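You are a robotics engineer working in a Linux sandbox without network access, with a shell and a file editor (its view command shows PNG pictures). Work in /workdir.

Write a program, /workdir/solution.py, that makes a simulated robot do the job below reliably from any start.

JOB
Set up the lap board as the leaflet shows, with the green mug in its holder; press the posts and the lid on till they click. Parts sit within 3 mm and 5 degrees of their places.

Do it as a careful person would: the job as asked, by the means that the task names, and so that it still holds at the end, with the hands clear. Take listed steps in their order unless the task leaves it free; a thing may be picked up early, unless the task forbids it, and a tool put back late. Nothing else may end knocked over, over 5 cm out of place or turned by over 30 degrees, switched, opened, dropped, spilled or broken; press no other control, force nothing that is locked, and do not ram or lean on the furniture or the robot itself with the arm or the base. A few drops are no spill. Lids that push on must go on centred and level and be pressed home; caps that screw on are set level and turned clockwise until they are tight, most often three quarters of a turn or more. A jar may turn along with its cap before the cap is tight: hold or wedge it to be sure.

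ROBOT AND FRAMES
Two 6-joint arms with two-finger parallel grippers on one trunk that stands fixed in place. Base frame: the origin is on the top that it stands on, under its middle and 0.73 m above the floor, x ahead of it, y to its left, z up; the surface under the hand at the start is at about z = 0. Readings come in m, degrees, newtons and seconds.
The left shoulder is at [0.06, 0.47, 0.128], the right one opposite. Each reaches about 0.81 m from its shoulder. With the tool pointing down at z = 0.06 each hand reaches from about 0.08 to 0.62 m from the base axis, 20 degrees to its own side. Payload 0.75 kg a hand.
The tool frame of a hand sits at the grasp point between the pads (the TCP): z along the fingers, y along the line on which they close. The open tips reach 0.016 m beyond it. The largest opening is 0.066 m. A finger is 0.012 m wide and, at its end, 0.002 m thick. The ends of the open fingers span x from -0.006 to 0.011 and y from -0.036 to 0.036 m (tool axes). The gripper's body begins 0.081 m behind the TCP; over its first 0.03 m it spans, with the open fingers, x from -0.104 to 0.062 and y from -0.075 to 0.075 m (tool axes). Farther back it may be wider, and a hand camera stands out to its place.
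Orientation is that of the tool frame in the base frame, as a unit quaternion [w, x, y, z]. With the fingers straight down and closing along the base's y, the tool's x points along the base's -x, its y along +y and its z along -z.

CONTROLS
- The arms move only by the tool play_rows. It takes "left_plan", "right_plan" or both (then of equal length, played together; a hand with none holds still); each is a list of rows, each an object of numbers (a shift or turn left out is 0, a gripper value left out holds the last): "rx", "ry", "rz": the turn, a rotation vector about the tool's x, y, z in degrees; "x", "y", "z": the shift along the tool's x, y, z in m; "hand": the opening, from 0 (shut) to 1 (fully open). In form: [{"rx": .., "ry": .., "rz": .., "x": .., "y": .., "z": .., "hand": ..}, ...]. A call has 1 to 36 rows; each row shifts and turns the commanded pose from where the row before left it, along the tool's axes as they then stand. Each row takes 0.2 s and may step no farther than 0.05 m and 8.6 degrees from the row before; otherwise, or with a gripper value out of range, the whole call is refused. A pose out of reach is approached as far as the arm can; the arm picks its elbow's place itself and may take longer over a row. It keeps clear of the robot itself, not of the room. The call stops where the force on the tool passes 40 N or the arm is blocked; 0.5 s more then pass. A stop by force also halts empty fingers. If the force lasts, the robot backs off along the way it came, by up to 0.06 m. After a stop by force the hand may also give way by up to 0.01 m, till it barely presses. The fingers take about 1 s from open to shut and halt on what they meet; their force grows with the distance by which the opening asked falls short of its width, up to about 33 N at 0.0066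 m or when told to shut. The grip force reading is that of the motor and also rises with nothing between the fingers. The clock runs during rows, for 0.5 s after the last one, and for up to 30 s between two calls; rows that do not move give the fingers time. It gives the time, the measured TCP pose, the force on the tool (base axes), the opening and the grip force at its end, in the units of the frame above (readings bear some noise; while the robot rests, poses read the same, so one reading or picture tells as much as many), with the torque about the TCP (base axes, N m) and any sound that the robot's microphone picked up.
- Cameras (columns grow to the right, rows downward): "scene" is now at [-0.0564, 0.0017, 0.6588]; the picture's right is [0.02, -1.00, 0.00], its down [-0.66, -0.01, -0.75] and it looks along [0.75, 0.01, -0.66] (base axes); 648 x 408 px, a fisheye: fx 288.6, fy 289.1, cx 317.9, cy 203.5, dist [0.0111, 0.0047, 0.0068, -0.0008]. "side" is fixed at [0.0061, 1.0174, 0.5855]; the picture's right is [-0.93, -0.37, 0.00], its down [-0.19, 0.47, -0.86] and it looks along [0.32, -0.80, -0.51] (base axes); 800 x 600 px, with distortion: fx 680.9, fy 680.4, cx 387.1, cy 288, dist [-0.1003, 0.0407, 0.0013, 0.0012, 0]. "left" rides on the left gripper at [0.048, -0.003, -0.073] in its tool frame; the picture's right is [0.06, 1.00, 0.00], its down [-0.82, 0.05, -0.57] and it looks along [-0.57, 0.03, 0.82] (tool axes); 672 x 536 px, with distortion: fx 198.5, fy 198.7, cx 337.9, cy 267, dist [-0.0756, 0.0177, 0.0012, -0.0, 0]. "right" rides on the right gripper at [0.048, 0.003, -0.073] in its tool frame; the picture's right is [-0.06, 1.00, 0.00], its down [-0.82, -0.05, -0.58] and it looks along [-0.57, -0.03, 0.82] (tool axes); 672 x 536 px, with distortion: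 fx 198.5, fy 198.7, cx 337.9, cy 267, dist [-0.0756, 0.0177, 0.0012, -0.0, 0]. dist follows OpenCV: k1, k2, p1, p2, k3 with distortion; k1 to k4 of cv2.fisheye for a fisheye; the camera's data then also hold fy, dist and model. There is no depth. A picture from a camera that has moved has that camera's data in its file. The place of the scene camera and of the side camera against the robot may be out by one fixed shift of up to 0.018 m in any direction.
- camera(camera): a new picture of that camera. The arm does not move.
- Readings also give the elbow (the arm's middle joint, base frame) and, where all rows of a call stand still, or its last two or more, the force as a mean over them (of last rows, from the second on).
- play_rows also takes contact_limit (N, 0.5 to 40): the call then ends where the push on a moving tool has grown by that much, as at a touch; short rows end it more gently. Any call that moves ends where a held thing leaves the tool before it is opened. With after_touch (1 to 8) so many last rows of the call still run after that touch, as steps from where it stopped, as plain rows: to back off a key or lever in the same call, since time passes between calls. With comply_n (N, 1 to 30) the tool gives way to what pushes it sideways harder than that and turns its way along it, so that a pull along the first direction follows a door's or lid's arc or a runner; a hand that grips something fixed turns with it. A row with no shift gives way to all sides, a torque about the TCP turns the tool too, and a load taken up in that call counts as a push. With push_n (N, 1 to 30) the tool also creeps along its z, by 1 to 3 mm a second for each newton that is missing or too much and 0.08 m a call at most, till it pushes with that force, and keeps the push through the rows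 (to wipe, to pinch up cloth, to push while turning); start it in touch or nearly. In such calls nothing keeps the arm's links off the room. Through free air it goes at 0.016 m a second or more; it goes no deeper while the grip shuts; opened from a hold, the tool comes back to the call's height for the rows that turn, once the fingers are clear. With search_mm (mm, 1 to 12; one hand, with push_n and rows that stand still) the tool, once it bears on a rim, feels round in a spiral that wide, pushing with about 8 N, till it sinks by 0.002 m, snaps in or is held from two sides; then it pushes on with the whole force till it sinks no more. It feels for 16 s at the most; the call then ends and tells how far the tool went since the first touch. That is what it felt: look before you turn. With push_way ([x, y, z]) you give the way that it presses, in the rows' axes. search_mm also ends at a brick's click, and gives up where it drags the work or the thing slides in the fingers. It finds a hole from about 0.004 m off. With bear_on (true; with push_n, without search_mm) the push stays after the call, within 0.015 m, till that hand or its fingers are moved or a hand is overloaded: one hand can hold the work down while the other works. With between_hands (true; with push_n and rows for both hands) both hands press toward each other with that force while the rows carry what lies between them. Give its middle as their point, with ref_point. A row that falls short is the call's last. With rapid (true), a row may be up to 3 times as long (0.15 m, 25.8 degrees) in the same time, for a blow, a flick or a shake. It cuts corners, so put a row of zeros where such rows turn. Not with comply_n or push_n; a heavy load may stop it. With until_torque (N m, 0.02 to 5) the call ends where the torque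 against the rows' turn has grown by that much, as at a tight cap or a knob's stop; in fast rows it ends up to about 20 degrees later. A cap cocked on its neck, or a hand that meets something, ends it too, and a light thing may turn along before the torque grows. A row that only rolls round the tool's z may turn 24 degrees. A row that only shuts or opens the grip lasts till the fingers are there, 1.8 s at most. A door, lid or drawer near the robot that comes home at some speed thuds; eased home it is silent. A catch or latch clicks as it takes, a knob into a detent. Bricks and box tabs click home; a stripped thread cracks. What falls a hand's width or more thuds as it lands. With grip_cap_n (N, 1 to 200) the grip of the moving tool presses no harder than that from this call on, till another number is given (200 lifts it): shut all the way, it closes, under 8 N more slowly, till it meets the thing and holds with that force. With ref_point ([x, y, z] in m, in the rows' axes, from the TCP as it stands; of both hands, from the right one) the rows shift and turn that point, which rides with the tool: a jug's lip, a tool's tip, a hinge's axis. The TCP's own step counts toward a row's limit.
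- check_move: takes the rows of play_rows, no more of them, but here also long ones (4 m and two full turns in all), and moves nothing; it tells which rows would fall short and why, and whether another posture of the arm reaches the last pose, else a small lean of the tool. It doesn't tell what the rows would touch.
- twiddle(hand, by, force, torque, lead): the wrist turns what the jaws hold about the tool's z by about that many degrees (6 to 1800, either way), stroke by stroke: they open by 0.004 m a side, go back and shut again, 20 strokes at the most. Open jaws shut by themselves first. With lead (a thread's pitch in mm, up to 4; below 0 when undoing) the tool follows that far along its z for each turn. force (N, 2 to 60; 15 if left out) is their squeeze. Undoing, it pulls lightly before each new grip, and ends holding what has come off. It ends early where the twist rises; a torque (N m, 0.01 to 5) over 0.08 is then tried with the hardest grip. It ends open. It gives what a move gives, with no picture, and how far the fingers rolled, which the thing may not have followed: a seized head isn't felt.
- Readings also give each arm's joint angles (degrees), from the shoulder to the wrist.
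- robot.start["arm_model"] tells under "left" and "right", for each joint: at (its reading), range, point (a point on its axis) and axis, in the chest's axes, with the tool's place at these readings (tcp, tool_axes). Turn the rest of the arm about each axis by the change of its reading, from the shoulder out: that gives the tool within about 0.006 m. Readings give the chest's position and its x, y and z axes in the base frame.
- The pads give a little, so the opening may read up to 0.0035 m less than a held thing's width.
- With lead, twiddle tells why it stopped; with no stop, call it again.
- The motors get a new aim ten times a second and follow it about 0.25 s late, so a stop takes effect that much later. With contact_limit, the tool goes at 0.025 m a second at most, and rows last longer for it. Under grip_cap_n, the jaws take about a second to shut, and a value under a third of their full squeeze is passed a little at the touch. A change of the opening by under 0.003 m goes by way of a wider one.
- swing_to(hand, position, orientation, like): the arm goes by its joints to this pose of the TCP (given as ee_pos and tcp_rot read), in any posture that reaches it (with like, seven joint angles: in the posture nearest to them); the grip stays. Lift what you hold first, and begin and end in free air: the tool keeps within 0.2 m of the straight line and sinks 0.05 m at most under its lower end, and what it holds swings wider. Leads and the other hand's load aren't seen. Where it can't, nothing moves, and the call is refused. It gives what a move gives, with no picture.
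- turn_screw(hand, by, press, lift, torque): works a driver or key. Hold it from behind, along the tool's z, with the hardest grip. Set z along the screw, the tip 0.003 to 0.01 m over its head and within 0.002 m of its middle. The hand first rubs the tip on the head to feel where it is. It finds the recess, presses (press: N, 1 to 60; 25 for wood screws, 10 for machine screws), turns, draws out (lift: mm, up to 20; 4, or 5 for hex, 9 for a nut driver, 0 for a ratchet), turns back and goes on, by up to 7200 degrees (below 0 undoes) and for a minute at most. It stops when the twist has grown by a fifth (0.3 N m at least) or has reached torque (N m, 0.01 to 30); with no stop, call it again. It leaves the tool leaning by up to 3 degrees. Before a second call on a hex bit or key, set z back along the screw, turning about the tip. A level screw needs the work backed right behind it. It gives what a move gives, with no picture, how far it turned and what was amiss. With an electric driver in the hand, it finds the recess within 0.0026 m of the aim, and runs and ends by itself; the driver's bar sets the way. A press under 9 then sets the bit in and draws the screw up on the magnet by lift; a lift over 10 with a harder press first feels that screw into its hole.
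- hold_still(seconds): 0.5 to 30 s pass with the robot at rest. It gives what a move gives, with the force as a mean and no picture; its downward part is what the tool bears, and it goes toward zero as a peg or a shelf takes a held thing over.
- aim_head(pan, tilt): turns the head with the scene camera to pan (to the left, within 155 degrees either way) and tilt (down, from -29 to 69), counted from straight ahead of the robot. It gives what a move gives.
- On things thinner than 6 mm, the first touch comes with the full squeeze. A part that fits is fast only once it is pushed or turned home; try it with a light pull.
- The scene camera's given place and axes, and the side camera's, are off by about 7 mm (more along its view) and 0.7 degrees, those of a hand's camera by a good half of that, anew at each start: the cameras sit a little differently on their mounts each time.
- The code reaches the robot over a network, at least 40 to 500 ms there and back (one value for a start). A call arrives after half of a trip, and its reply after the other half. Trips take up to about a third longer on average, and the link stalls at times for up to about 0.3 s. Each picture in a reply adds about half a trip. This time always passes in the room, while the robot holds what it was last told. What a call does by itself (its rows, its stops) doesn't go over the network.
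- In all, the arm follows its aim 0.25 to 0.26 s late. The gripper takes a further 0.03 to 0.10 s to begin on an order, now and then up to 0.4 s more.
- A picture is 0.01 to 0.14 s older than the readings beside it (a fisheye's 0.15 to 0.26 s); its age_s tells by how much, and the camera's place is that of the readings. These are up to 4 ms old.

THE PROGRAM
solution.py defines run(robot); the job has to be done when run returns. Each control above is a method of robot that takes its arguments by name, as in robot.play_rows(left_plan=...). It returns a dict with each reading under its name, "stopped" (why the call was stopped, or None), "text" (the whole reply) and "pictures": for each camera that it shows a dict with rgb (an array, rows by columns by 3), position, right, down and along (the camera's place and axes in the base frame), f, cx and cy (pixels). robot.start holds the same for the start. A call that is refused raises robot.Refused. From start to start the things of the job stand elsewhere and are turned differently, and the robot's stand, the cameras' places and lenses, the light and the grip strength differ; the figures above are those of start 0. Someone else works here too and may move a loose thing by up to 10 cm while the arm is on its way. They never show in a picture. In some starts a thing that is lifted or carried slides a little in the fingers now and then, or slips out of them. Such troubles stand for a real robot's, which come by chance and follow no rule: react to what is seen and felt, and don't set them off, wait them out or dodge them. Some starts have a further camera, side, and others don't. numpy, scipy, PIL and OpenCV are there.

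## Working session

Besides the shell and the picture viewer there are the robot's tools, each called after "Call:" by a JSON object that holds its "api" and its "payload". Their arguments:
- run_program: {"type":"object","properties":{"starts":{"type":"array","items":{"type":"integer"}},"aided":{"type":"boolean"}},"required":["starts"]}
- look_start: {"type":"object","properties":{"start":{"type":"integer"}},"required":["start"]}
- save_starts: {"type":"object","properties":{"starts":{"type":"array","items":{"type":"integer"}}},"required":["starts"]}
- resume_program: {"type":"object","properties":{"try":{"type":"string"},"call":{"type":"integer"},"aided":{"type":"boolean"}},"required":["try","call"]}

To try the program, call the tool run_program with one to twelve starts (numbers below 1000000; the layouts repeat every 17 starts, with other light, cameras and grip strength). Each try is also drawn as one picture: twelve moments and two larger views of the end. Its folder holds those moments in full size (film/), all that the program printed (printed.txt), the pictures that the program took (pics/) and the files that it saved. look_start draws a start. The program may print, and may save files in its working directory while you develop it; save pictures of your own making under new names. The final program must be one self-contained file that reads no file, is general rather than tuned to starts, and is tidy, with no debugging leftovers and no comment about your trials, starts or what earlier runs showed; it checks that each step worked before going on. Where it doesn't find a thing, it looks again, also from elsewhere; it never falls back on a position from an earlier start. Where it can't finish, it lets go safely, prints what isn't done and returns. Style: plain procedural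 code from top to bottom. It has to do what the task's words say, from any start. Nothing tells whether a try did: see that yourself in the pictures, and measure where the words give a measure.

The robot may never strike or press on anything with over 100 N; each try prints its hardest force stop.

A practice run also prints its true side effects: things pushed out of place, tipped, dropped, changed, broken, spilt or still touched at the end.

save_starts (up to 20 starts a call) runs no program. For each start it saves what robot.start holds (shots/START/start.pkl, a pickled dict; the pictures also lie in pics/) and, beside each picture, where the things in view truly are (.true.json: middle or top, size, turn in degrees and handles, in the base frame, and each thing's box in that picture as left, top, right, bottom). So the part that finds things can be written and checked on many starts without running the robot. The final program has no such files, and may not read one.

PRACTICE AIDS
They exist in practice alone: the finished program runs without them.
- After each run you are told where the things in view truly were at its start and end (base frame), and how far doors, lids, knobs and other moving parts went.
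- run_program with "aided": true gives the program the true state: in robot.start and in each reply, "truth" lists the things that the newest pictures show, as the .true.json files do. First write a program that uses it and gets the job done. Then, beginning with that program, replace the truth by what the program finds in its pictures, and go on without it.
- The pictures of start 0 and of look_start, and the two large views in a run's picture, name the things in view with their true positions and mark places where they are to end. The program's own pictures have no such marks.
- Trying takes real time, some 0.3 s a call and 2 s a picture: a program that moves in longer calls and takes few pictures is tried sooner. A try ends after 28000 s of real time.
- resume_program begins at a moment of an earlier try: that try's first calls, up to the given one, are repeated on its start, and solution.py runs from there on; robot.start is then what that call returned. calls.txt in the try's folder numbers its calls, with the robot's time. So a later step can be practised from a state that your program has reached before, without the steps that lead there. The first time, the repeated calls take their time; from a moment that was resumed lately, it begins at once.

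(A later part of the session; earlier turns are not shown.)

View /workdir/runs/002_start4/pics/000_side.png

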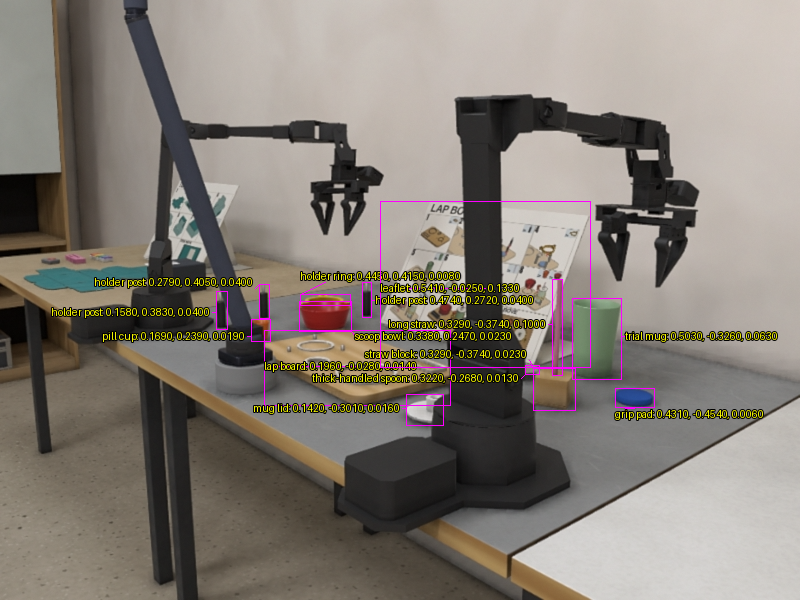

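```bash
cd /workdir; mkdir -p dev; cat > dev/xlib.py <<'EOF'
import pickle, time
import numpy as np
import cv2
from scipy.spatial.transform import Rotation as Rot

LOG = []
def quat_R(q): return Rot.from_quat([q[1], q[2], q[3], q[0]]).as_matrix()
def R_quat(R):
    q = Rot.from_matrix(R).as_quat(); return [float(q[3]), float(q[0]), float(q[1]), float(q[2])]
def rv(v): return Rot.from_rotvec(np.radians(v)).as_matrix()
DOWN = np.diag([-1., 1., -1.])
def down(yaw, pitch=0): return rv([0, 0, yaw]) @ rv([0, -pitch, 0]) @ DOWN
def pose(r, h): return np.array(r[h + '_ee_pos']), quat_R(r[h + '_tcp_rot'])
def rows_between(p0, R0, p1, R1, step=0.03, turn=6):
    w = Rot.from_matrix(R0.T @ R1).as_rotvec()
    n = int(max(1, np.ceil(np.linalg.norm(p1 - p0) / step), np.ceil(np.degrees(np.linalg.norm(w)) / turn)))
    rows = []; R = R0
    for i in range(n):
        d = R.T @ (p1 - p0) / n; a = np.degrees(w) / n
        rows.append(dict(x=float(d[0]), y=float(d[1]), z=float(d[2]), rx=float(a[0]), ry=float(a[1]), rz=float(a[2])))
        R = R @ rv(a)
    return rows
CMD = {}
LAST = {}
def init(robot):
    for h in ('left', 'right'): CMD[h] = pose(robot.start, h)
    LAST.update(robot.start)
def note(r, tag, h=None):
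    LAST.update(r)
    LOG.append((tag, {k: v for k, v in r.items()}, dict(CMD)))
    if h:
        p, R = pose(r, h)
        print(tag, 't=%.1f' % r['t'], 'p', np.round(p, 4), 'err mm', np.round((p - CMD[h][0]) * 1000, 1), 'deg', np.round(np.degrees(Rot.from_matrix(R @ CMD[h][1].T).as_rotvec()), 2), 'F', r[h + '_ft_force'], 'open', r[h + '_opening'], r[h + '_grip_force'], 'stop', r['stopped'], list(r.get('pictures') or []))
def goto(robot, h, p, R, tag='go', hand=None, step=0.03, **kw):
    p = np.array(p, float)
    rows = rows_between(*CMD[h], p, R, step)
    if hand is not None: rows[0]['hand'] = hand
    CMD[h] = (p, R)
    for i in range(0, len(rows), 36):
        r = robot.play_rows(**{h + '_plan': rows[i:i + 36]}, **kw)
    note(r, tag, h)
    return r
def snap(robot, c, tag='snap'):
    r = robot.camera(camera=c)
    LOG.append((tag, dict(LAST, **r), dict(CMD)))
    return r
def save():
    pickle.dump(LOG, open('log.pkl', 'wb'))
EOF
cat > dev/e1.py <<'EOF'

def run(robot):
    init(robot)
    print(dir(robot))
    h = 'left'
    r = goto(robot, h, CMD[h][0], CMD[h][1]); print(r['text']); print(list(r))
    r = goto(robot, h, CMD[h][0], CMD[h][1])
    r = snap(robot, h); print(r['text']); print(list(r))
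    n = np.array([-0.89, 0, 0.45]); up = np.array([0.45, 0, 0.89])
    R = down(0, 50)
    goto(robot, h, [0.36, 0.15, 0.26], R)
    for s, ys in ((0.23, (0.12, 0.02, -0.08, -0.16)), (0.14, (-0.16, -0.08, 0.02, 0.12)), (0.07, (0.12, 0.0, -0.13))):
        for y in ys:
            c = np.array([0.45, y, 0.0]) + up * s + n * 0.135
            p = c - R @ np.array([0.048, 0, -0.073])
            goto(robot, h, p, R)
            snap(robot, h)
    goto(robot, h, [0.36, 0.15, 0.26], R)
    r = robot.check_move(left_plan=[dict(z=0.6)]); print(r)
    r = robot.aim_head(pan=0, tilt=60); print(r['text'], list(r['pictures']))
    save()
EOF
cat dev/xlib.py dev/e1.py > solution.py
```

```text
(no output)
```

Call:
{"api": "run_program", "payload": {"starts": [4], "aided": true}}

```text
start 4: the program ran to its end; ended at 25 s after 29 calls; force stops 0; side effects: none; picture: runs/003_start4/film.png
truly, at the start (base frame, m): lap board middle [0.196, -0.028, 0.014], turned 86.0 degrees; holder ring middle [0.445, 0.415, 0.008], turned 88.0 degrees; grip pad middle [0.431, -0.454, 0.006], turned 106.0 degrees; trial mug middle [0.503, -0.326, 0.063], turned 141.0 degrees; long straw middle [0.329, -0.374, 0.1], turned -67.0 degrees; scoop bowl middle [0.338, 0.247, 0.023], turned -69.0 degrees; pill cup middle [0.169, 0.239, 0.019], turned -113.0 degrees; thick-handled spoon middle [0.322, -0.268, 0.013], turned 0.0 degrees; holder post middle [0.279, 0.405, 0.04], turned 74.0 degrees; holder post middle [0.474, 0.272, 0.04], turned -143.0 degrees; holder post middle [0.158, 0.383, 0.04], turned 45.0 degrees; mug lid middle [0.142, -0.301, 0.016], turned -75.0 degrees; straw block middle [0.329, -0.374, 0.023], turned -67.0 degrees; leaflet middle [0.541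, -0.025, 0.133], turned -89.0 degrees; cutlery grip middle [0.35, -0.826, 0.054], turned -99.0 degrees
truly, at the end (base frame, m): lap board middle [0.196, -0.028, 0.014], turned 86.0 degrees; holder ring middle [0.445, 0.415, 0.008], turned 88.0 degrees; grip pad middle [0.431, -0.454, 0.006], turned 106.0 degrees; trial mug middle [0.503, -0.326, 0.063], turned 141.0 degrees; long straw middle [0.329, -0.374, 0.1], turned -67.0 degrees; scoop bowl middle [0.338, 0.247, 0.023], turned -69.0 degrees; pill cup middle [0.169, 0.239, 0.019], turned -113.0 degrees; thick-handled spoon middle [0.322, -0.268, 0.013], turned 0.0 degrees; holder post middle [0.279, 0.405, 0.04], turned 74.0 degrees; holder post middle [0.474, 0.272, 0.04], turned -143.0 degrees; holder post middle [0.158, 0.383, 0.04], turned 45.0 degrees; mug lid middle [0.142, -0.301, 0.016], turned -75.0 degrees; straw block middle [0.329, -0.374, 0.023], turned -67.0 degrees; cutlery grip middle [0.35, -0.826, 0.054], turned -99.0 degrees; leaflet middle [0.541, -0.025, 0.133], turned -89.0 degrees
, 0.058, 0.011], 'yaw': 106.0, 'tilt': 0, 'foot_top_z': [0.0, 0.011]}, {'name': 'trial mug', 'centre': [0.503, -0.326, 0.063], 'size': [0.082, 0.081, 0.125], 'yaw': 141.0, 'tilt': 0, 'foot_top_z': [0.0, 0.125]}, {'name': 'long straw', 'centre': [0.329, -0.374, 0.1], 'size': [0.008, 0.008, 0.19], 'yaw': -67.0, 'tilt': 0, 'foot_top_z': [0.005, 0.195]}, {'name': 'scoop bowl', 'centre': [0.338, 0.247, 0.023], 'size': [0.112, 0.11, 0.046], 'yaw': -69.0, 'tilt': 0, 'foot_top_z': [0.0, 0.046]}, {'name': 'pill cup', 'centre': [0.169, 0.239, 0.019], 'size': [0.04, 0.04, 0.038], 'yaw': -113.0, 'tilt': 0, 'foot_top_z': [0.0, 0.038]}, {'name': 'thick-handled spoon', 'centre': [0.322, -0.268, 0.013], 'size': [0.189, 0.036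, 0.025], 'yaw': 0.0, 'tilt': 0, 'foot_top_z': [0.0, 0.025]}, {'name': 'holder post', 'centre': [0.279, 0.405, 0.04], 'size': [0.02, 0.02, 0.079], 'yaw': 74.0, 'tilt': 0, 'foot_top_z': [0.0, 0.079]}, {'name': 'holder post', 'centre': [0.474, 0.272, 0.04], 'size': [0.02, 0.02, 0.079], 'yaw': -143.0, 'tilt': 0, 'foot_top_z': [0.0, 0.079]}, {'name': 'holder post', 'centre': [0.158, 0.383, 0.04], 'size': [0.02, 0.02, 0.079], 'yaw': 45.0, 'tilt': 0, 'foot_top_z': [0.0, 0.079]}, {'name': 'mug lid', 'centre': [0.142, -0.301, 0.016], 'size': [0.085, 0.085, 0.031], 'yaw': -75.0, 'tilt': 0, 'foot_top_z': [0.0, 0.031]}, {'name': 'straw block', 'centre': [0.329, -0.374, 0.023], 'size': [0.052, 0.052, 0.045], 'yaw': -67.0, 'tilt': 0, 'foot_top_z': [0.0, 0.045]}, {'name': 'cutlery grip', 'centre': [0.35, -0.826, 0.054], 'size': [0.028, 0.028, 0.108], 'yaw': -99.0, 'tilt': 0, 'foot_top_z': [0.0, 0.108]}, {'name': 'leaflet', 'centre': [0.541, -0.025, 0.133], 'size': [0.42, 0.193, 0.265], 'yaw': -89.0, 'tilt': 0, 'foot_top_z': [0.0, 0.265]}], 'pictures': {}}
t: 24.9
left_ee_pos: [0.3605, 0.3249, 0.26]
left_tcp_rot: [0.425, -0.003, 0.905, -0.005]
left_ft_force: [0.8, -1.6, 1.2]
left_torque: [-0.03, -0.03, 0.0]
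left_opening: 0.066
left_grip_force: 0.1
left_joint angles: [44.4, -28.9, 0.0, 125.0, -42.8, 51.8, 62.1]
left_elbow: [-0.0067, 0.5343, 0.4182]
right_ee_pos: [0.3943, -0.469, 0.2107]
right_tcp_rot: [-0.01, -0.002, 1.0, -0.001]
right_ft_force: [0.5, 0.2, 0.5]
right_torque: [0.01, -0.03, -0.03]
right_opening: 0.0661
right_grip_force: 0.0
right_joint angles: [0.2, -3.8, 0.0, 97.8, -0.1, 87.3, 0.0]
right_elbow: [0.0997, -0.4697, 0.4315]
chest position: [-0.0, 0.0001, 0.128]
chest axes: [[1.0, 0.0, 0.0], [0.0, 1.0, 0.0], [0.0, 0.0, 1.0]]
head pan, tilt: [-0.1, 59.9] []
```

```bash
cd /workdir; ls -R runs/003_start4 | head -70; cut -c1-400 runs/003_start4/printed.txt; cat runs/003_start4/calls.txt | cut -c1-200
```

```text
runs/003_start4:
calls.txt
film
film.png
log.pkl
pics
printed.txt
solution.py

runs/003_start4/film:
00_0s.png
01_0s.png
02_6s.png
03_6s.png
04_11s.png
05_11s.png
06_17s.png
07_17s.png
08_24s.png
09_24s.png
10_25s.png
11_25s.png

runs/003_start4/pics:
000_left.json
000_left.png
000_right.json
000_right.png
000_scene.json
000_scene.png
000_side.json
000_side.png
003_left.json
003_left.png
007_left.json
007_left.png
009_left.json
009_left.png
011_left.json
011_left.png
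013_left.json
013_left.png
016_left.json
016_left.png
018_left.json
018_left.png
020_left.json
020_left.png
022_left.json
022_left.png
025_left.json
025_left.png
027_left.json
027_left.png
029_left.json
029_left.png
['Refused', '__class__', '__delattr__', '__dict__', '__dir__', '__doc__', '__eq__', '__firstlineno__', '__format__', '__ge__', '__getattr__', '__getattribute__', '__getstate__', '__gt__', '__hash__', '__init__', '__init_subclass__', '__le__', '__lt__', '__module__', '__ne__', '__new__', '__reduce__', '__reduce_ex__', '__repr__', '__setattr__', '__sizeof__', '__static_attributes__', '__str__', '__s
go t=0.8 p [0.3571 0.2174 0.2138] err mm [ 0.5 -0.4 -0.1] deg [-0.12 -0.23 -0.  ] F [0.0, 0.3, 0.6] open 0.066 0.0 stop None []
t: 0.8
left_ee_pos: [0.3571, 0.2174, 0.2138]
left_tcp_rot: [-0.006, 0.003, 1.0, 0.006]
left_ft_force: [0.0, 0.3, 0.6]
left_mean force: [0.51, -0.38, 0.71]
left_torque: [0.04, 0.0, 0.03]
left_opening: 0.066
left_grip_force: 0.0
left_joint angles: [40.4, 6.6, 0.0, 84.5, -0.1, 90.0, 40.1]
left_elbow: [0.1289, 0.4124, 0.419]
right_ee_pos: [0.3946, -0.469, 0.2108]
right_tcp_rot: [-0.01, -0.002, 1.0, -0.001]
right_ft_force: [0.6, 0.1, 0.0]
right_mean force: [0.05, -0.04, -0.2]
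right_torque: [-0.02, -0.05, -0.02]
right_opening: 0.0661
right_grip_force: 0.1
right_joint angles: [0.2, -3.8, 0.0, 97.8, -0.1, 87.2, 0.0]
right_elbow: [0.0997, -0.4697, 0.4315]
left joints allow a turn about the tool's z of: [210.0, -130.0]
chest position: [-0.0, 0.0001, 0.128]
chest axes: [[1.0, 0.0, 0.0], [0.0, 1.0, 0.0], [0.0, 0.0, 1.0]]
head pan, tilt: [-0.3, 57.5]
['stopped', 'text', 't', 'left_ee_pos', 'left_tcp_rot', 'left_ft_force', 'left_mean force', 'left_torque', 'left_opening', 'left_grip_force', 'left_joint angles', 'left_elbow', 'right_ee_pos', 'right_tcp_rot', 'right_ft_force', 'right_mean force', 'right_torque', 'right_opening', 'right_grip_force', 'right_joint angles', 'right_elbow', "left joints allow a turn about the tool's z of", 'chest posit
go t=1.6 p [0.3571 0.2174 0.2138] err mm [ 0.5 -0.4 -0.1] deg [-0.12 -0.23 -0.  ] F [0.6, -0.7, -0.5] open 0.066 0.0 stop None []
taken
['stopped', 'text', 'taken', 'truth', 'pictures']
go t=4.2 p [0.3595 0.1488 0.2598] err mm [-0.5 -1.2 -0.2] deg [0.01 0.2  0.26] F [0.7, -2.3, 0.9] open 0.066 0.1 stop None []
go t=6.0 p [0.5174 0.1229 0.2534] err mm [-2.7  2.9 -1.9] deg [0.37 0.31 0.3 ] F [-2.1, 4.3, -0.9] open 0.066 0.0 stop None []
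go t=7.6 p [0.5206 0.0187 0.2514] err mm [ 0.5 -1.3 -3.9] deg [0.67 0.31 0.19] F [-3.9, 4.8, -1.5] open 0.066 0.1 stop None []
go t=8.7 p [0.5214 0.0175 0.2535] err mm [ 1.3 97.5 -1.8] deg [0.32 0.2  0.4 ] F [-1.7, 3.4, -0.4] open 0.066 0.1 stop None []
go t=9.7 p [0.5214 0.0174 0.2535] err mm [  1.3 177.4  -1.8] deg [0.32 0.2  0.4 ] F [-1.4, 3.6, -0.2] open 0.066 0.1 stop None []
go t=11.2 p [0.4817 0.0164 0.1588] err mm [  2.1 176.4 -16.4] deg [1.59 0.97 0.11] F [3.7, -5.7, 0.1] open 0.066 0.0 stop None []
go t=12.7 p [0.4802 0.0922 0.1662] err mm [  0.6 172.2  -9. ] deg [ 0.77  0.46 -0.02] F [2.6, -4.8, -0.3] open 0.066 0.2 stop None []
go t=14.2 p [0.4805 0.1947 0.1699] err mm [  0.9 174.7  -5.3] deg [-0.09  0.46  0.46] F [1.9, -3.2, 0.5] open 0.066 0.2 stop None []
go t=15.9 p [0.4814 0.2951 0.1725] err mm [  1.8 175.1  -2.7] deg [-0.19  0.31  0.42] F [2.1, -2.6, 0.0] open 0.066 0.0 stop None []
go t=17.3 p [0.452  0.2965 0.1204] err mm [  3.9 176.5   7.5] deg [-0.75 -0.57  0.53] F [0.5, 0.0, 2.6] open 0.066 0.1 stop None []
go t=18.9 p [0.447  0.1809 0.1135] err mm [ -1.1 180.9   0.6] deg [-0.05 -0.05  0.1 ] F [-2.3, 1.9, -0.6] open 0.066 0.1 stop None []
go t=20.7 p [0.4487 0.0506 0.1126] err mm [  0.6 180.6  -0.3] deg [ 0.26 -0.05  0.25] F [-1.8, 3.5, -0.6] open 0.066 0.2 stop None []
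go t=23.7 p [0.3611 0.3248 0.2606] err mm [  1.1 174.8   0.6] deg [-0.51 -0.41  0.01] F [1.7, -1.5, 1.6] open 0.066 0.1 stop None []
{'stopped': None, 'text': 'left hand would fall short: row 1 (row 1: joint 2 at its end (1 is at the shoulder); short by 0.067 m and 0.0 degrees; no clear posture reaches the last pose from here)', 'left hand would fall short': 'row 1 (row 1: joint 2 at its end (1 is at the shoulder); short by 0.067 m and 0.0 degrees; no clear posture reaches the last pose from here)', 'truth': [{'name': 'lap boar
t: 24.9
left_ee_pos: [0.3605, 0.3249, 0.26]
left_tcp_rot: [0.425, -0.003, 0.905, -0.005]
left_ft_force: [0.8, -1.6, 1.2]
left_torque: [-0.03, -0.03, 0.0]
left_opening: 0.066
left_grip_force: 0.1
left_joint angles: [44.4, -28.9, 0.0, 125.0, -42.8, 51.8, 62.1]
left_elbow: [-0.0067, 0.5343, 0.4182]
right_ee_pos: [0.3943, -0.469, 0.2107]
right_tcp_rot: [-0.01, -0.002, 1.0, -0.001]
right_ft_force: [0.5, 0.2, 0.5]
right_torque: [0.01, -0.03, -0.03]
right_opening: 0.0661
right_grip_force: 0.0
right_joint angles: [0.2, -3.8, 0.0, 97.8, -0.1, 87.3, 0.0]
right_elbow: [0.0997, -0.4697, 0.4315]
chest position: [-0.0, 0.0001, 0.128]
chest axes: [[1.0, 0.0, 0.0], [0.0, 1.0, 0.0], [0.0, 0.0, 1.0]]
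head pan, tilt: [-0.1, 59.9] []
1 0.8 s play_rows
2 1.6 s play_rows
3 1.7 s camera
4 4.2 s play_rows
5 6.0 s play_rows
6 6.2 s camera
7 7.6 s play_rows
8 7.7 s camera
9 8.7 s play_rows
10 8.8 s camera
11 9.7 s play_rows
12 9.8 s camera
13 11.2 s play_rows
14 11.3 s camera
15 12.7 s play_rows
16 12.8 s camera
17 14.2 s play_rows
18 14.4 s camera
19 15.9 s play_rows
20 16.0 s camera
21 17.3 s play_rows
22 17.4 s camera
23 18.9 s play_rows
24 19.0 s camera
25 20.7 s play_rows
26 20.8 s camera
27 23.7 s play_rows
28 23.8 s check_move
29 24.9 s aim_head
```

View /workdir/runs/003_start4/film.png

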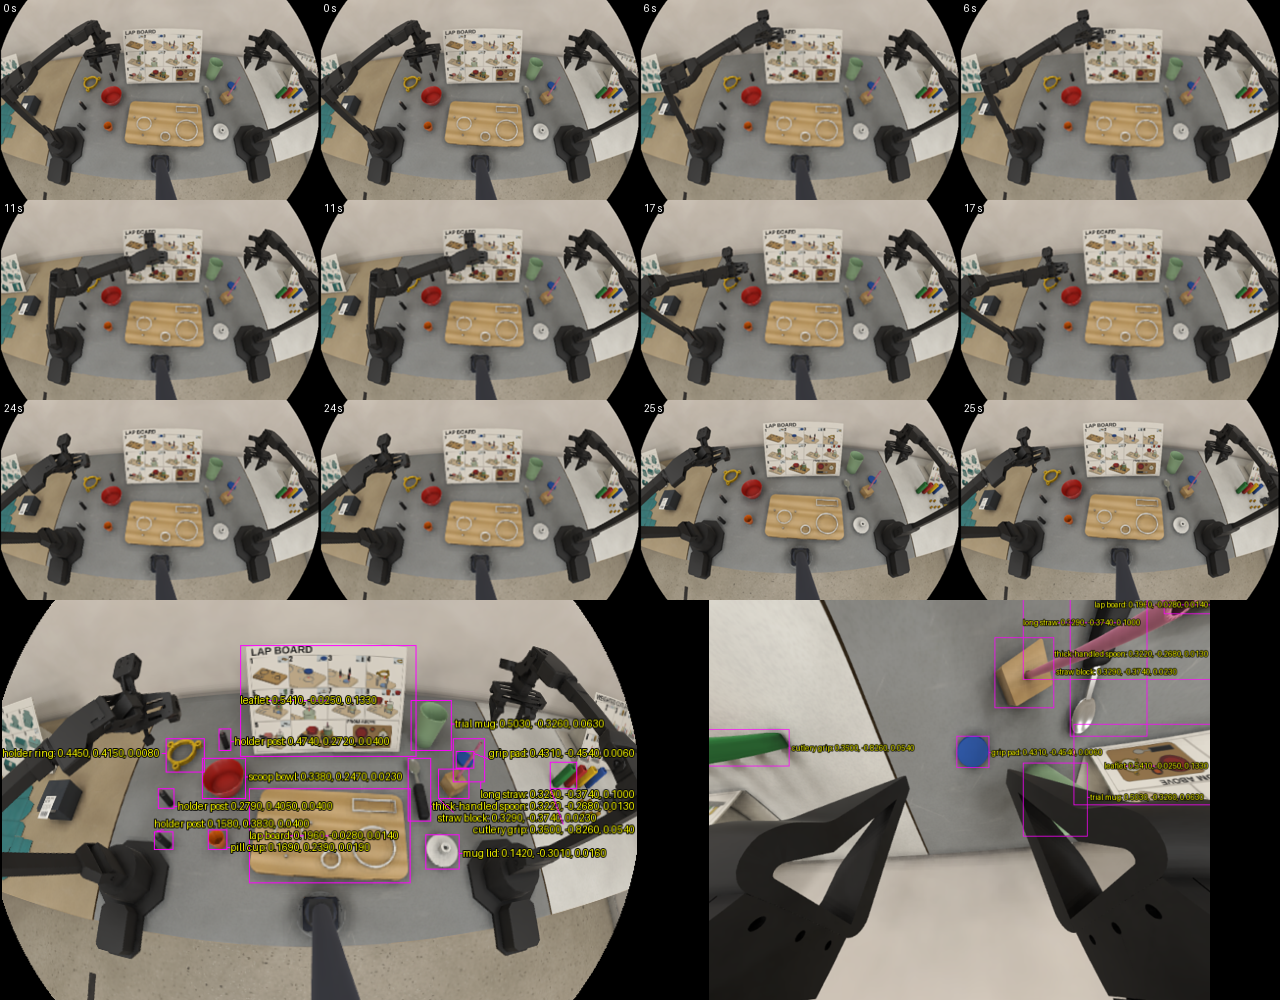

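```bash
cd /workdir; python3 -c "
import cv2,numpy as np
for n in ('007','009','016','029'):
    a=cv2.imread(f'runs/003_start4/pics/{n}_left.png')[::-1,::-1]
    cv2.imwrite(f'tmp/l{n}.png',cv2.resize(a,None,fx=2,fy=2,interpolation=cv2.INTER_CUBIC))
"
```

```text
(no output)
```

View /workdir/tmp/l009.png

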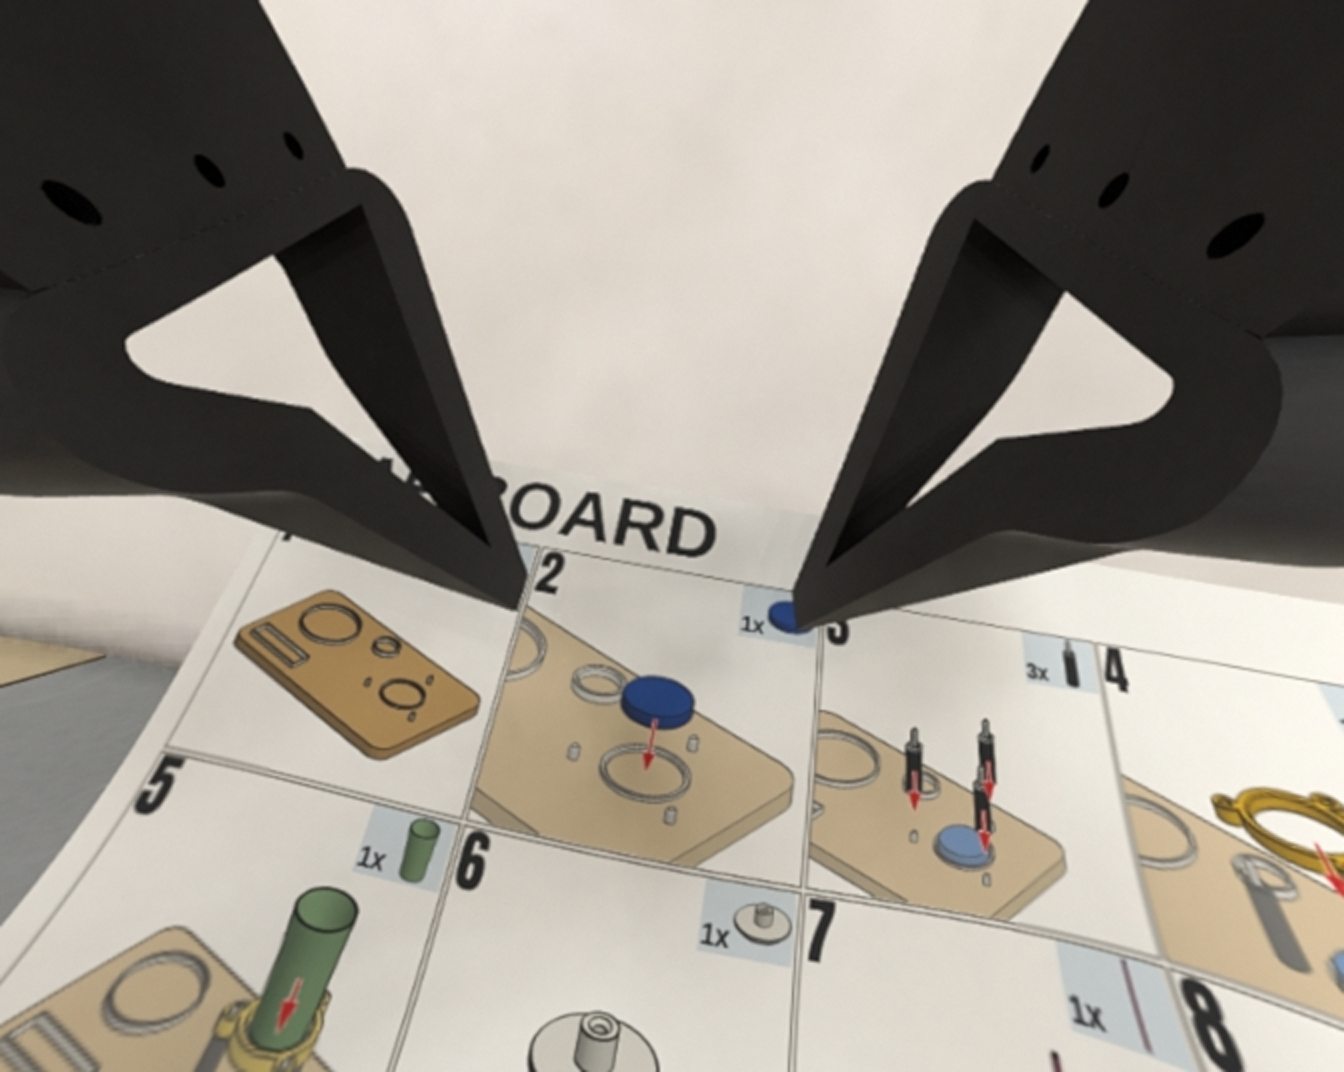

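View /workdir/tmp/l016.png

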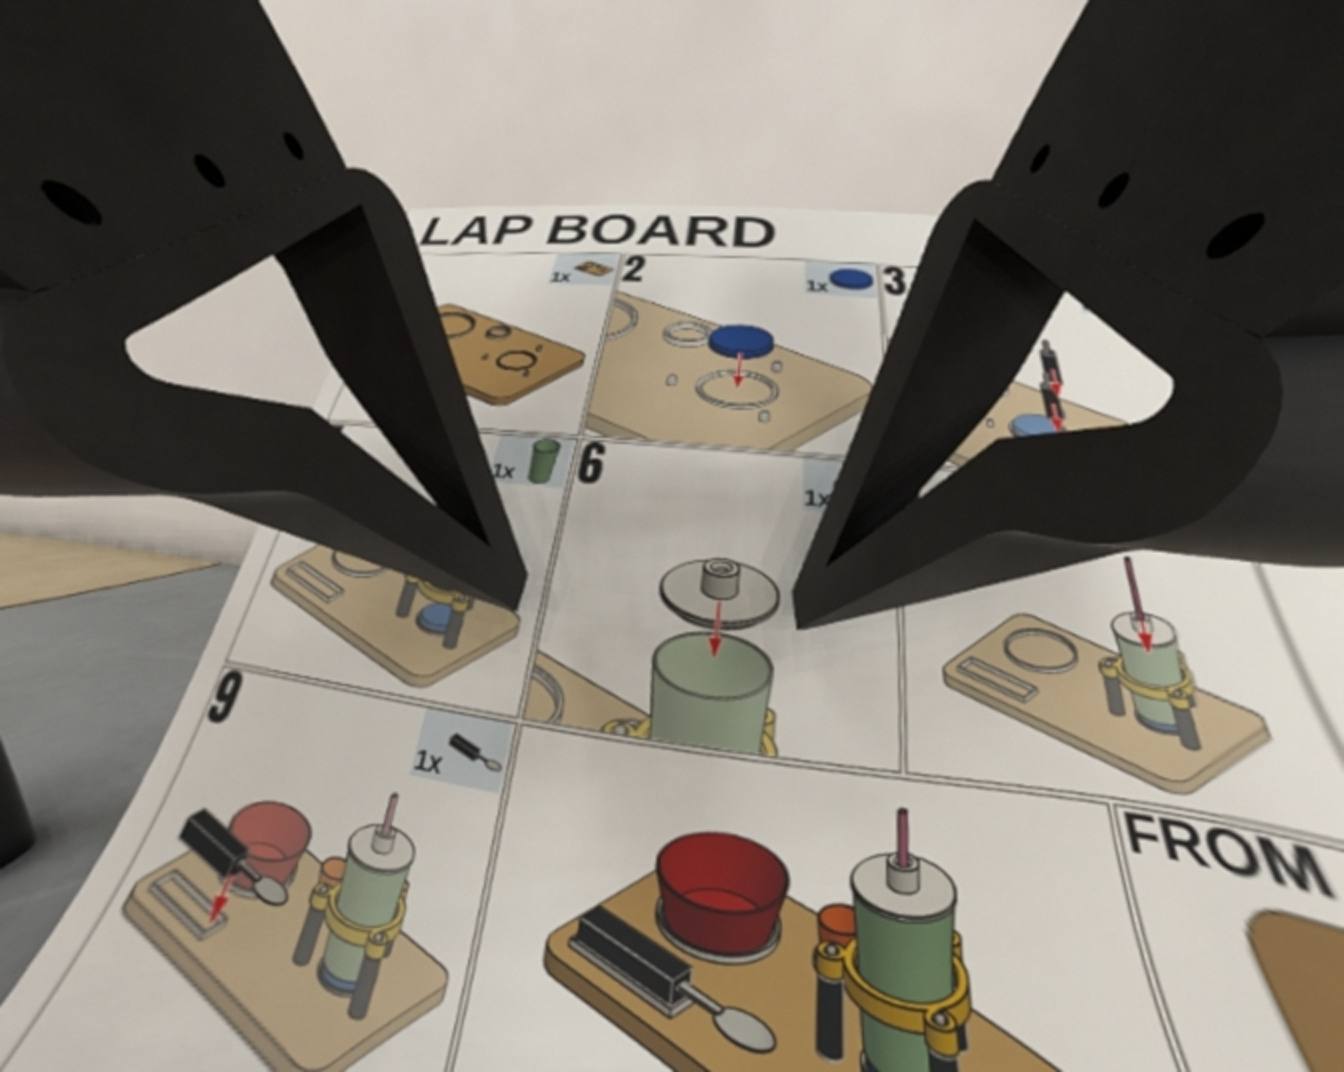

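```bash
cd /workdir; cat >> dev/xlib.py <<'EOF'

def fk(model, q):
    R = np.array(model['tool_axes']).T; p = np.array(model['tcp'], float)
    for i in range(6, -1, -1):
        a = np.array(model['axis'][i]); c = np.array(model['point'][i])
        Q = rv(a * (q[i] - model['at'][i]))
        p = c + Q @ (p - c); R = Q @ R
    return p + [0, 0, 0.128], R
SIDE = dict(left=1, right=-1)
def fk2(h, q):
    s = SIDE[h]
    R = rv([0, 0, -s * q[0]]) @ rv([0, q[1], 0])
    p = np.array([0.06, 0.47 * s, 0.128]) + R @ [0.06, 0, 0.3]
    R = R @ rv([0, q[3], 0]); p = p + R @ [0, 0, 0.3]
    R = R @ rv([0, 0, -s * q[4]]) @ rv([0, q[5], 0]) @ rv([0, 0, -s * q[6]])
    return p + R @ [0, 0, 0.1997], R
def ik(h, p, R):
    s = SIDE[h]
    w = np.array(p) - 0.1997 * R[:, 2] - [0.06, 0.47 * s, 0.128]
    a = np.degrees(np.arctan2(w[1], w[0])); d = np.linalg.norm(w); L = np.hypot(0.06, 0.3)
    if d > L + 0.3 - 0.004: return None
    e = np.degrees(np.arccos((d * d - L * L - 0.09) / (2 * L * 0.3)))
    u = np.degrees(np.arctan2(np.hypot(w[0], w[1]), w[2]) - np.arccos((d * d + L * L - 0.09) / (2 * d * L)))
    b = np.degrees(np.arctan2(0.06, 0.3))
    q2, q4 = u - b, e + b
    M = (rv([0, 0, a]) @ rv([0, q2 + q4, 0])).T @ R
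    z1, y, z2 = Rot.from_matrix(M).as_euler('ZYZ', degrees=True)
    q = np.array([-s * a, q2, 0, q4, -s * z1, y, -s * z2])
    if not (-104 < q2 < 70 and 2 < q4 < 178 and y < 125 and abs(z1) < 174 and abs(z2) < 174): return None
    return q
def radial(h, p): return np.degrees(np.arctan2(p[1] - 0.47 * SIDE[h], p[0] - 0.06))
def truth(r, name): return [t for t in r['truth'] if t['name'] == name]
EOF
python3 -c "
import sys; sys.path.insert(0,'dev')
from xlib import *
L=pickle.load(open('runs/003_start4/log.pkl','rb'))
for tag,r,c in L:
  if tag=='go':
    for h in ('left',):
        p,R=pose(r,h); p2,R2=fk2(h,r[h+'_joint angles'])
        print(np.round((p2-p)*1000,1),np.round(np.degrees(Rot.from_matrix(R2@R.T).as_rotvec()),2),r[h+'_joint angles'],None if ik(h,p,R) is None else np.round(ik(h,p,R),1))
for i in range(5):
    r=pickle.load(open(f'shots/{i}/start.pkl','rb'));h='right'
    p,R=pose(r,h); p2,R2=fk2(h,r[h+'_joint angles'])
    print(np.round((p2-p)*1000,1),np.round(np.degrees(Rot.from_matrix(R2@R.T).as_rotvec()),2))
print(L[8][1]['text'])
"
```

```text
[ 0.3 -0.  -0.1] [0.1  0.09 0.04] [40.4, 6.6, 0.0, 84.5, -0.1, 90.0, 40.1] [40.4  6.5  0.  84.7 -0.1 89.8 40.1]
[ 0.3 -0.  -0.1] [0.1  0.09 0.04] [40.4, 6.6, 0.0, 84.5, -0.1, 90.0, 40.1] [40.4  6.5  0.  84.7 -0.1 89.8 40.1]
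[ 0.1 -0.8  0. ] [0.05 0.04 0.  ] [65.5, -0.5, 0.0, 98.1, -49.3, 66.7, 79.8] [ 65.5  -0.7   0.   98.3 -49.3  66.6  79.9]
[ 0.2 -0.4 -0.8] [ 0.03  0.13 -0.06] [48.8, 21.1, 0.0, 69.7, -42.0, 59.7, 61.0] [ 48.8  21.    0.   69.8 -42.1  59.7  61.1]
[-0.2 -0.5  0. ] [-0.02  0.03 -0.12] [55.8, 49.0, 0.0, 21.3, -40.2, 79.7, 52.0] None
[ 0.1 -0.5 -0.2] [ 0.03 -0.02 -0.12] [55.8, 51.7, 0.0, 15.7, -40.0, 81.8, 50.5] None
[ 0.1 -0.3 -0.8] [ 0.08  0.04 -0.06] [55.8, 51.8, 0.0, 15.6, -40.0, 81.9, 50.5] None
[-0.1 -0.8 -0.7] [ 0.02  0.06 -0.09] [59.4, 38.7, 0.0, 58.1, -47.3, 63.7, 73.1] [ 59.4  38.5   0.   58.3 -47.4  63.7  73.2]
[ 0.5  0.1 -0.5] [0.05 0.09 0.13] [54.7, 24.0, 0.0, 81.9, -51.0, 53.7, 78.5] [ 54.7  23.9   0.   82.1 -51.1  53.6  78.6]
[ 0.1  0.1 -0.1] [ 0.02 -0.02 -0.  ] [45.8, 9.4, 0.0, 103.1, -54.1, 42.7, 79.6] [ 45.8   9.4   0.  103.1 -54.1  42.7  79.6]
[ 0.3 -0.3  0.5] [-0.04 -0.05 -0.07] [33.1, -1.9, 0.0, 117.1, -53.2, 31.5, 72.0] [ 33.1  -1.9   0.  117.2 -53.3  31.6  72.1]
[ 0.2  0.1 -0.5] [ 0.1   0.12 -0.12] [36.0, -0.8, 0.0, 128.1, -74.2, 28.0, 97.8] [ 36.1  -0.9   0.  128.1 -74.4  28.1  98.1]
[-0.2 -0.9 -0.4] [ 0.02  0.12 -0.08] [51.1, 12.4, 0.0, 111.3, -65.7, 40.8, 97.8] [ 51.   12.3   0.  111.4 -65.9  40.8  98. ]
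[ 0.3 -0.1 -0.8] [-0.    0.06 -0.05] [60.7, 30.8, 0.0, 81.7, -56.0, 54.0, 90.1] [ 60.7  30.7   0.   81.7 -56.   54.1  90.1]
[ 0.3 -0.4  0.2] [ 0.02 -0.05 -0.06] [44.4, -28.8, 0.0, 124.9, -43.0, 51.7, 62.2] [ 44.4 -28.9   0.  125.  -43.   51.8  62.2]
[ 0.2  0.1 -0.4] [-0.06  0.07  0.15]
[ 0.3  0.4 -0.2] [ 0.06 -0.05  0.07]
[ 0.   0.4 -0.6] [-0.06  0.02  0.04]
[ 0.2 -0.1 -0. ] [-0.17  0.04  0.06]
[ 0.5 -0.2 -0.1] [ 0.01  0.05 -0.02]
t: 8.7
left_ee_pos: [0.5214, 0.0175, 0.2535]
left_tcp_rot: [0.421, -0.002, 0.907, 0.004]
left_ft_force: [-1.7, 3.4, -0.4]
left_torque: [-0.03, -0.09, 0.02]
left_opening: 0.066
left_grip_force: 0.1
left_joint angles: [55.8, 51.7, 0.0, 15.7, -40.0, 81.8, 50.5]
left_elbow: [0.2142, 0.2441, 0.2671]
left hand out of reach, approached as far as the arm can: row 1 (row 1: the arm is stretched; short by 0.023 m and 0.0 degrees)
right_ee_pos: [0.3945, -0.469, 0.2107]
right_tcp_rot: [-0.01, -0.002, 1.0, -0.001]
right_ft_force: [-0.2, -0.2, -0.5]
right_torque: [-0.04, -0.01, 0.0]
right_opening: 0.0661
right_grip_force: 0.0
right_joint angles: [0.2, -3.8, 0.0, 97.8, -0.1, 87.3, 0.0]
right_elbow: [0.0997, -0.4697, 0.4315]
left joints allow a turn about the tool's z of: [220.0, -120.0]
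chest position: [-0.0, 0.0001, 0.128]
chest axes: [[1.0, 0.0, 0.0], [0.0, 1.0, 0.0], [0.0, 0.0, 1.0]]
head pan, tilt: [-0.3, 57.5]
```

```bash
cd /workdir; cat > dev/e2.py <<'EOF'

def view(robot, h, target, dist, yaw, pitch, tag, roll=0):
    R = down(yaw, pitch) @ rv([0, 0, roll])
    p = np.array(target) - R[:, 2] * dist
    if ik(h, p, R) is None:
        print('no ik', tag); return
    goto(robot, h, p, R, tag)
    snap(robot, h, tag)

def run(robot):
    init(robot); s = robot.start
    h = 'right'
    goto(robot, h, [0.39, -0.46, 0.3], down(0))
    goto(robot, h, [0.33, -0.15, 0.3], down(0, 40))
    goto(robot, h, [0.49, -0.15, 0.22], down(0, 50)); snap(robot, h)
    goto(robot, h, [0.455, -0.15, 0.14], down(0, 50)); snap(robot, h)
    goto(robot, h, [0.3, -0.15, 0.2], down(50))
    b = np.array(truth(s, 'lap board')[0]['centre'])
    for d, dist, pitch, roll in (((0, 0), 0.15, 0, 0), ((0, -0.1), 0.06, 0, 0), ((0, -0.1), 0.06, 0, 80), ((0, -0.1), 0.06, 0, 160), ((0, -0.1), 0.1, 0, 0), ((0, -0.1), 0.06, 0, -80), ((0, -0.1), 0.06, 0, -160), ((0, 0), 0.06, 0, 0), ((0, 0.1), 0.06, 0, 0), ((0, 0.1), 0.07, 25, 0), ((0, 0.1), 0.09, 45, 0)):
        t = b + [d[0], d[1], 0.01]
        view(robot, h, t, dist, radial(h, t), pitch, 'board', roll)
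    goto(robot, h, [0.2, -0.15, 0.15], down(60))
    t = truth(s, 'mug lid')[0]['centre']
    view(robot, h, t, 0.1, 60, 0, 'lid')
    view(robot, h, t, 0.045, 60, 0, 'lid')
    view(robot, h, np.add(t, [0.01, 0.05, 0]), 0.05, 70, 0, 'lid', 160)
    view(robot, h, np.add(t, [0.03, 0.10, 0]), 0.035, 70, 0, 'lid', 160)
    goto(robot, h, [0.15, -0.25, 0.3], down(60))
    goto(robot, h, [0.3, -0.47, 0.3], down(0))
    h = 'left'
    for d, dist, pitch, roll in (((0, 0), 0.15, 0, 0), ((0, 0.1), 0.06, 0, 0), ((0, 0.1), 0.06, 0, 80), ((0, 0.1), 0.06, 0, 160), ((0, 0.1), 0.1, 0, 0), ((0, 0.1), 0.06, 0, -80), ((0, 0.1), 0.06, 0, -160), ((0, 0), 0.06, 0, 0), ((0, -0.06), 0.06, 0, 0), ((0, -0.1), 0.07, 25, 0), ((0, -0.1), 0.09, 45, 0), ((0, 0.04), 0.06, 45, 0), ((-0.02, 0.1), 0.04, 0, 0)):
        t = b + [d[0], d[1], 0.01]
        view(robot, h, t, dist, radial(h, t), pitch, 'board', roll)
    for ax in range(3):
        for k in (1, 1, 1, 1, -1, -1, -1, -1):
            p = CMD[h][0].copy(); p[ax] += 0.001 * k
            goto(robot, h, p, CMD[h][1], 'small%d %d' % (ax, k)); snap(robot, h, 'small')
    goto(robot, h, CMD[h][0] + [0, 0, 0.1], CMD[h][1])
    for name, k, views in (('pill cup', 0, ((0.1, 0), (0.05, 0), (0.06, 35), (0.15, 0))), ('scoop bowl', 0, ((0.13, 0), (0.06, 0), (0.12, 30), (0.15, 0))), ('holder post', 1, ((0.13, 0), (0.065, 0), (0.08, 35), (0.15, 0))), ('holder ring', 0, ((0.15, 0), (0.05, 0), (0.07, 25), (0.15, 0)))):
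        t = truth(s, name)[k]['centre']
        for dist, pitch in views: view(robot, h, t, dist, radial(h, t), pitch, name)
    save()
EOF
cat dev/xlib.py dev/e2.py > solution.py
```

```text
(no output)
```

Call:
{"api": "run_program", "payload": {"starts": [4], "aided": true}}

```text
start 4: the program ran to its end; ended at 161 s after 145 calls; force stops 0; side effects: none; picture: runs/004_start4/film.png
truly, at the start (base frame, m): lap board middle [0.196, -0.028, 0.014], turned 86.0 degrees; holder ring middle [0.445, 0.415, 0.008], turned 88.0 degrees; grip pad middle [0.431, -0.454, 0.006], turned 106.0 degrees; trial mug middle [0.503, -0.326, 0.063], turned 141.0 degrees; long straw middle [0.329, -0.374, 0.1], turned -67.0 degrees; scoop bowl middle [0.338, 0.247, 0.023], turned -69.0 degrees; pill cup middle [0.169, 0.239, 0.019], turned -113.0 degrees; thick-handled spoon middle [0.322, -0.268, 0.013], turned 0.0 degrees; holder post middle [0.279, 0.405, 0.04], turned 74.0 degrees; holder post middle [0.474, 0.272, 0.04], turned -143.0 degrees; holder post middle [0.158, 0.383, 0.04], turned 45.0 degrees; mug lid middle [0.142, -0.301, 0.016], turned -75.0 degrees; straw block middle [0.329, -0.374, 0.023], turned -67.0 degrees; leaflet middle [0.541, -0.025, 0.133], turned -89.0 degrees; cutlery grip middle [0.35, -0.826, 0.054], turned -99.0 degrees
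truly, at the end (base frame, m): lap board middle [0.196, -0.028, 0.014], turned 86.0 degrees; holder ring middle [0.445, 0.415, 0.008], turned 88.0 degrees; grip pad middle [0.431, -0.454, 0.006], turned 106.0 degrees; trial mug middle [0.503, -0.326, 0.063], turned 141.0 degrees; long straw middle [0.329, -0.374, 0.1], turned -67.0 degrees; scoop bowl middle [0.338, 0.247, 0.023], turned -69.0 degrees; pill cup middle [0.169, 0.239, 0.019], turned -113.0 degrees; thick-handled spoon middle [0.322, -0.268, 0.013], turned 0.0 degrees; holder post middle [0.279, 0.405, 0.04], turned 74.0 degrees; holder post middle [0.474, 0.272, 0.04], turned -143.0 degrees; holder post middle [0.158, 0.383, 0.04], turned 45.0 degrees; mug lid middle [0.08, -0.303, 0.016], turned -77.0 degrees; straw block middle [0.329, -0.374, 0.023], turned -67.0 degrees; cutlery grip middle [0.35, -0.826, 0.054], turned -99.0 degrees
small2 -1 t=130.6 p [0.1788 0.0739 0.0626] err mm [ 2.8  1.9 -1.4] deg [ 0.46 -0.34  0.26] F [-0.9, 1.3, 0.3] open 0.066 0.0 stop None []
go t=132.2 p [0.1773 0.0751 0.1515] err mm [  1.3   3.1 -12.5] deg [ 1.56 -0.02  0.26] F [0.0, 0.4, -1.9] open 0.066 0.0 stop None []
pill cup t=134.0 p [0.168  0.2383 0.1185] err mm [-1.  -0.7 -0.5] deg [ 0.04 -0.57  0.32] F [-0.2, -2.1, -0.5] open 0.066 0.1 stop None []
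pill cup t=135.2 p [0.1697 0.2379 0.0719] err mm [ 0.7 -1.1  2.9] deg [-0.65 -0.81  0.32] F [-0.4, -0.9, 1.2] open 0.066 0.0 stop None []
pill cup t=137.4 p [0.1555 0.2677 0.0692] err mm [ 1.2 -2.4  1.1] deg [-0.08 -0.58  0.45] F [0.6, -1.8, 0.6] open 0.066 0.1 stop None []
pill cup t=139.4 p [0.168  0.2426 0.1652] err mm [-1.   3.6 -3.8] deg [ 0.01 -0.41  0.22] F [-0.5, 2.2, -1.0] open 0.066 0.0 stop None []
scoop bowl t=141.4 p [0.3341 0.2488 0.1526] err mm [-3.9  1.8 -0.4] deg [ 0.11 -0.04 -0.42] F [-2.5, 1.7, -1.1] open 0.066 0.2 stop None []
scoop bowl t=142.9 p [0.3375 0.2471 0.0872] err mm [-0.5  0.1  4.2] deg [-0.56 -0.9  -0.06] F [-0.4, -0.1, 1.2] open 0.066 0.0 stop None []
scoop bowl t=144.7 p [0.2908 0.283  0.1262] err mm [-0.4 -1.5 -0.7] deg [-0.27 -0.01 -0.03] F [1.9, -1.9, 0.1] open 0.066 0.0 stop None []
scoop bowl t=146.4 p [0.3346 0.251  0.1704] err mm [-3.4  4.  -2.6] deg [-0.29 -0.14  0.2 ] F [-2.1, 1.7, -1.1] open 0.066 0.0 stop None []
holder post t=148.2 p [0.4701 0.2753 0.1684] err mm [-3.9  3.3 -1.6] deg [-0.17  0.27  0.02] F [-4.2, 1.3, -2.3] open 0.066 0.1 stop None []
holder post t=149.7 p [0.4746 0.2736 0.109 ] err mm [0.6 1.6 4. ] deg [-0.66 -0.32  0.27] F [0.9, 0.7, 1.2] open 0.066 0.1 stop None []
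holder post t=152.0 p [0.4308 0.2912 0.1035] err mm [-1.8 -0.6 -2. ] deg [-0.14  0.58  0.28] F [4.0, -1.0, 0.2] open 0.066 0.0 stop None []
holder post t=154.0 p [0.4724 0.2731 0.1877] err mm [-1.6  1.1 -2.3] deg [-0.2   0.16  0.02] F [-4.7, 0.6, -0.7] open 0.066 0.2 stop None []
holder ring t=155.8 p [0.4451 0.4138 0.152 ] err mm [ 0.1 -1.2 -6. ] deg [-0.4   0.83  0.45] F [4.2, 0.0, 0.6] open 0.066 0.2 stop None []
holder ring t=157.4 p [0.446  0.4139 0.0613] err mm [ 1.  -1.1  3.3] deg [-0.6  -0.3   0.33] F [0.4, 0.3, 1.6] open 0.066 0.0 stop None []
holder ring t=159.2 p [0.4149 0.418  0.0685] err mm [-0.8 -1.2 -2.9] deg [-0.55  0.73  0.24] F [2.9, 0.1, -0.5] open 0.066 0.0 stop None []
holder ring t=161.0 p [0.4389 0.4167 0.1542] err mm [-6.1  1.7 -3.8] deg [-0.45  0.15  0.11] F [-2.9, 0.3, -1.0] open 0.066 0.1 stop None []
```

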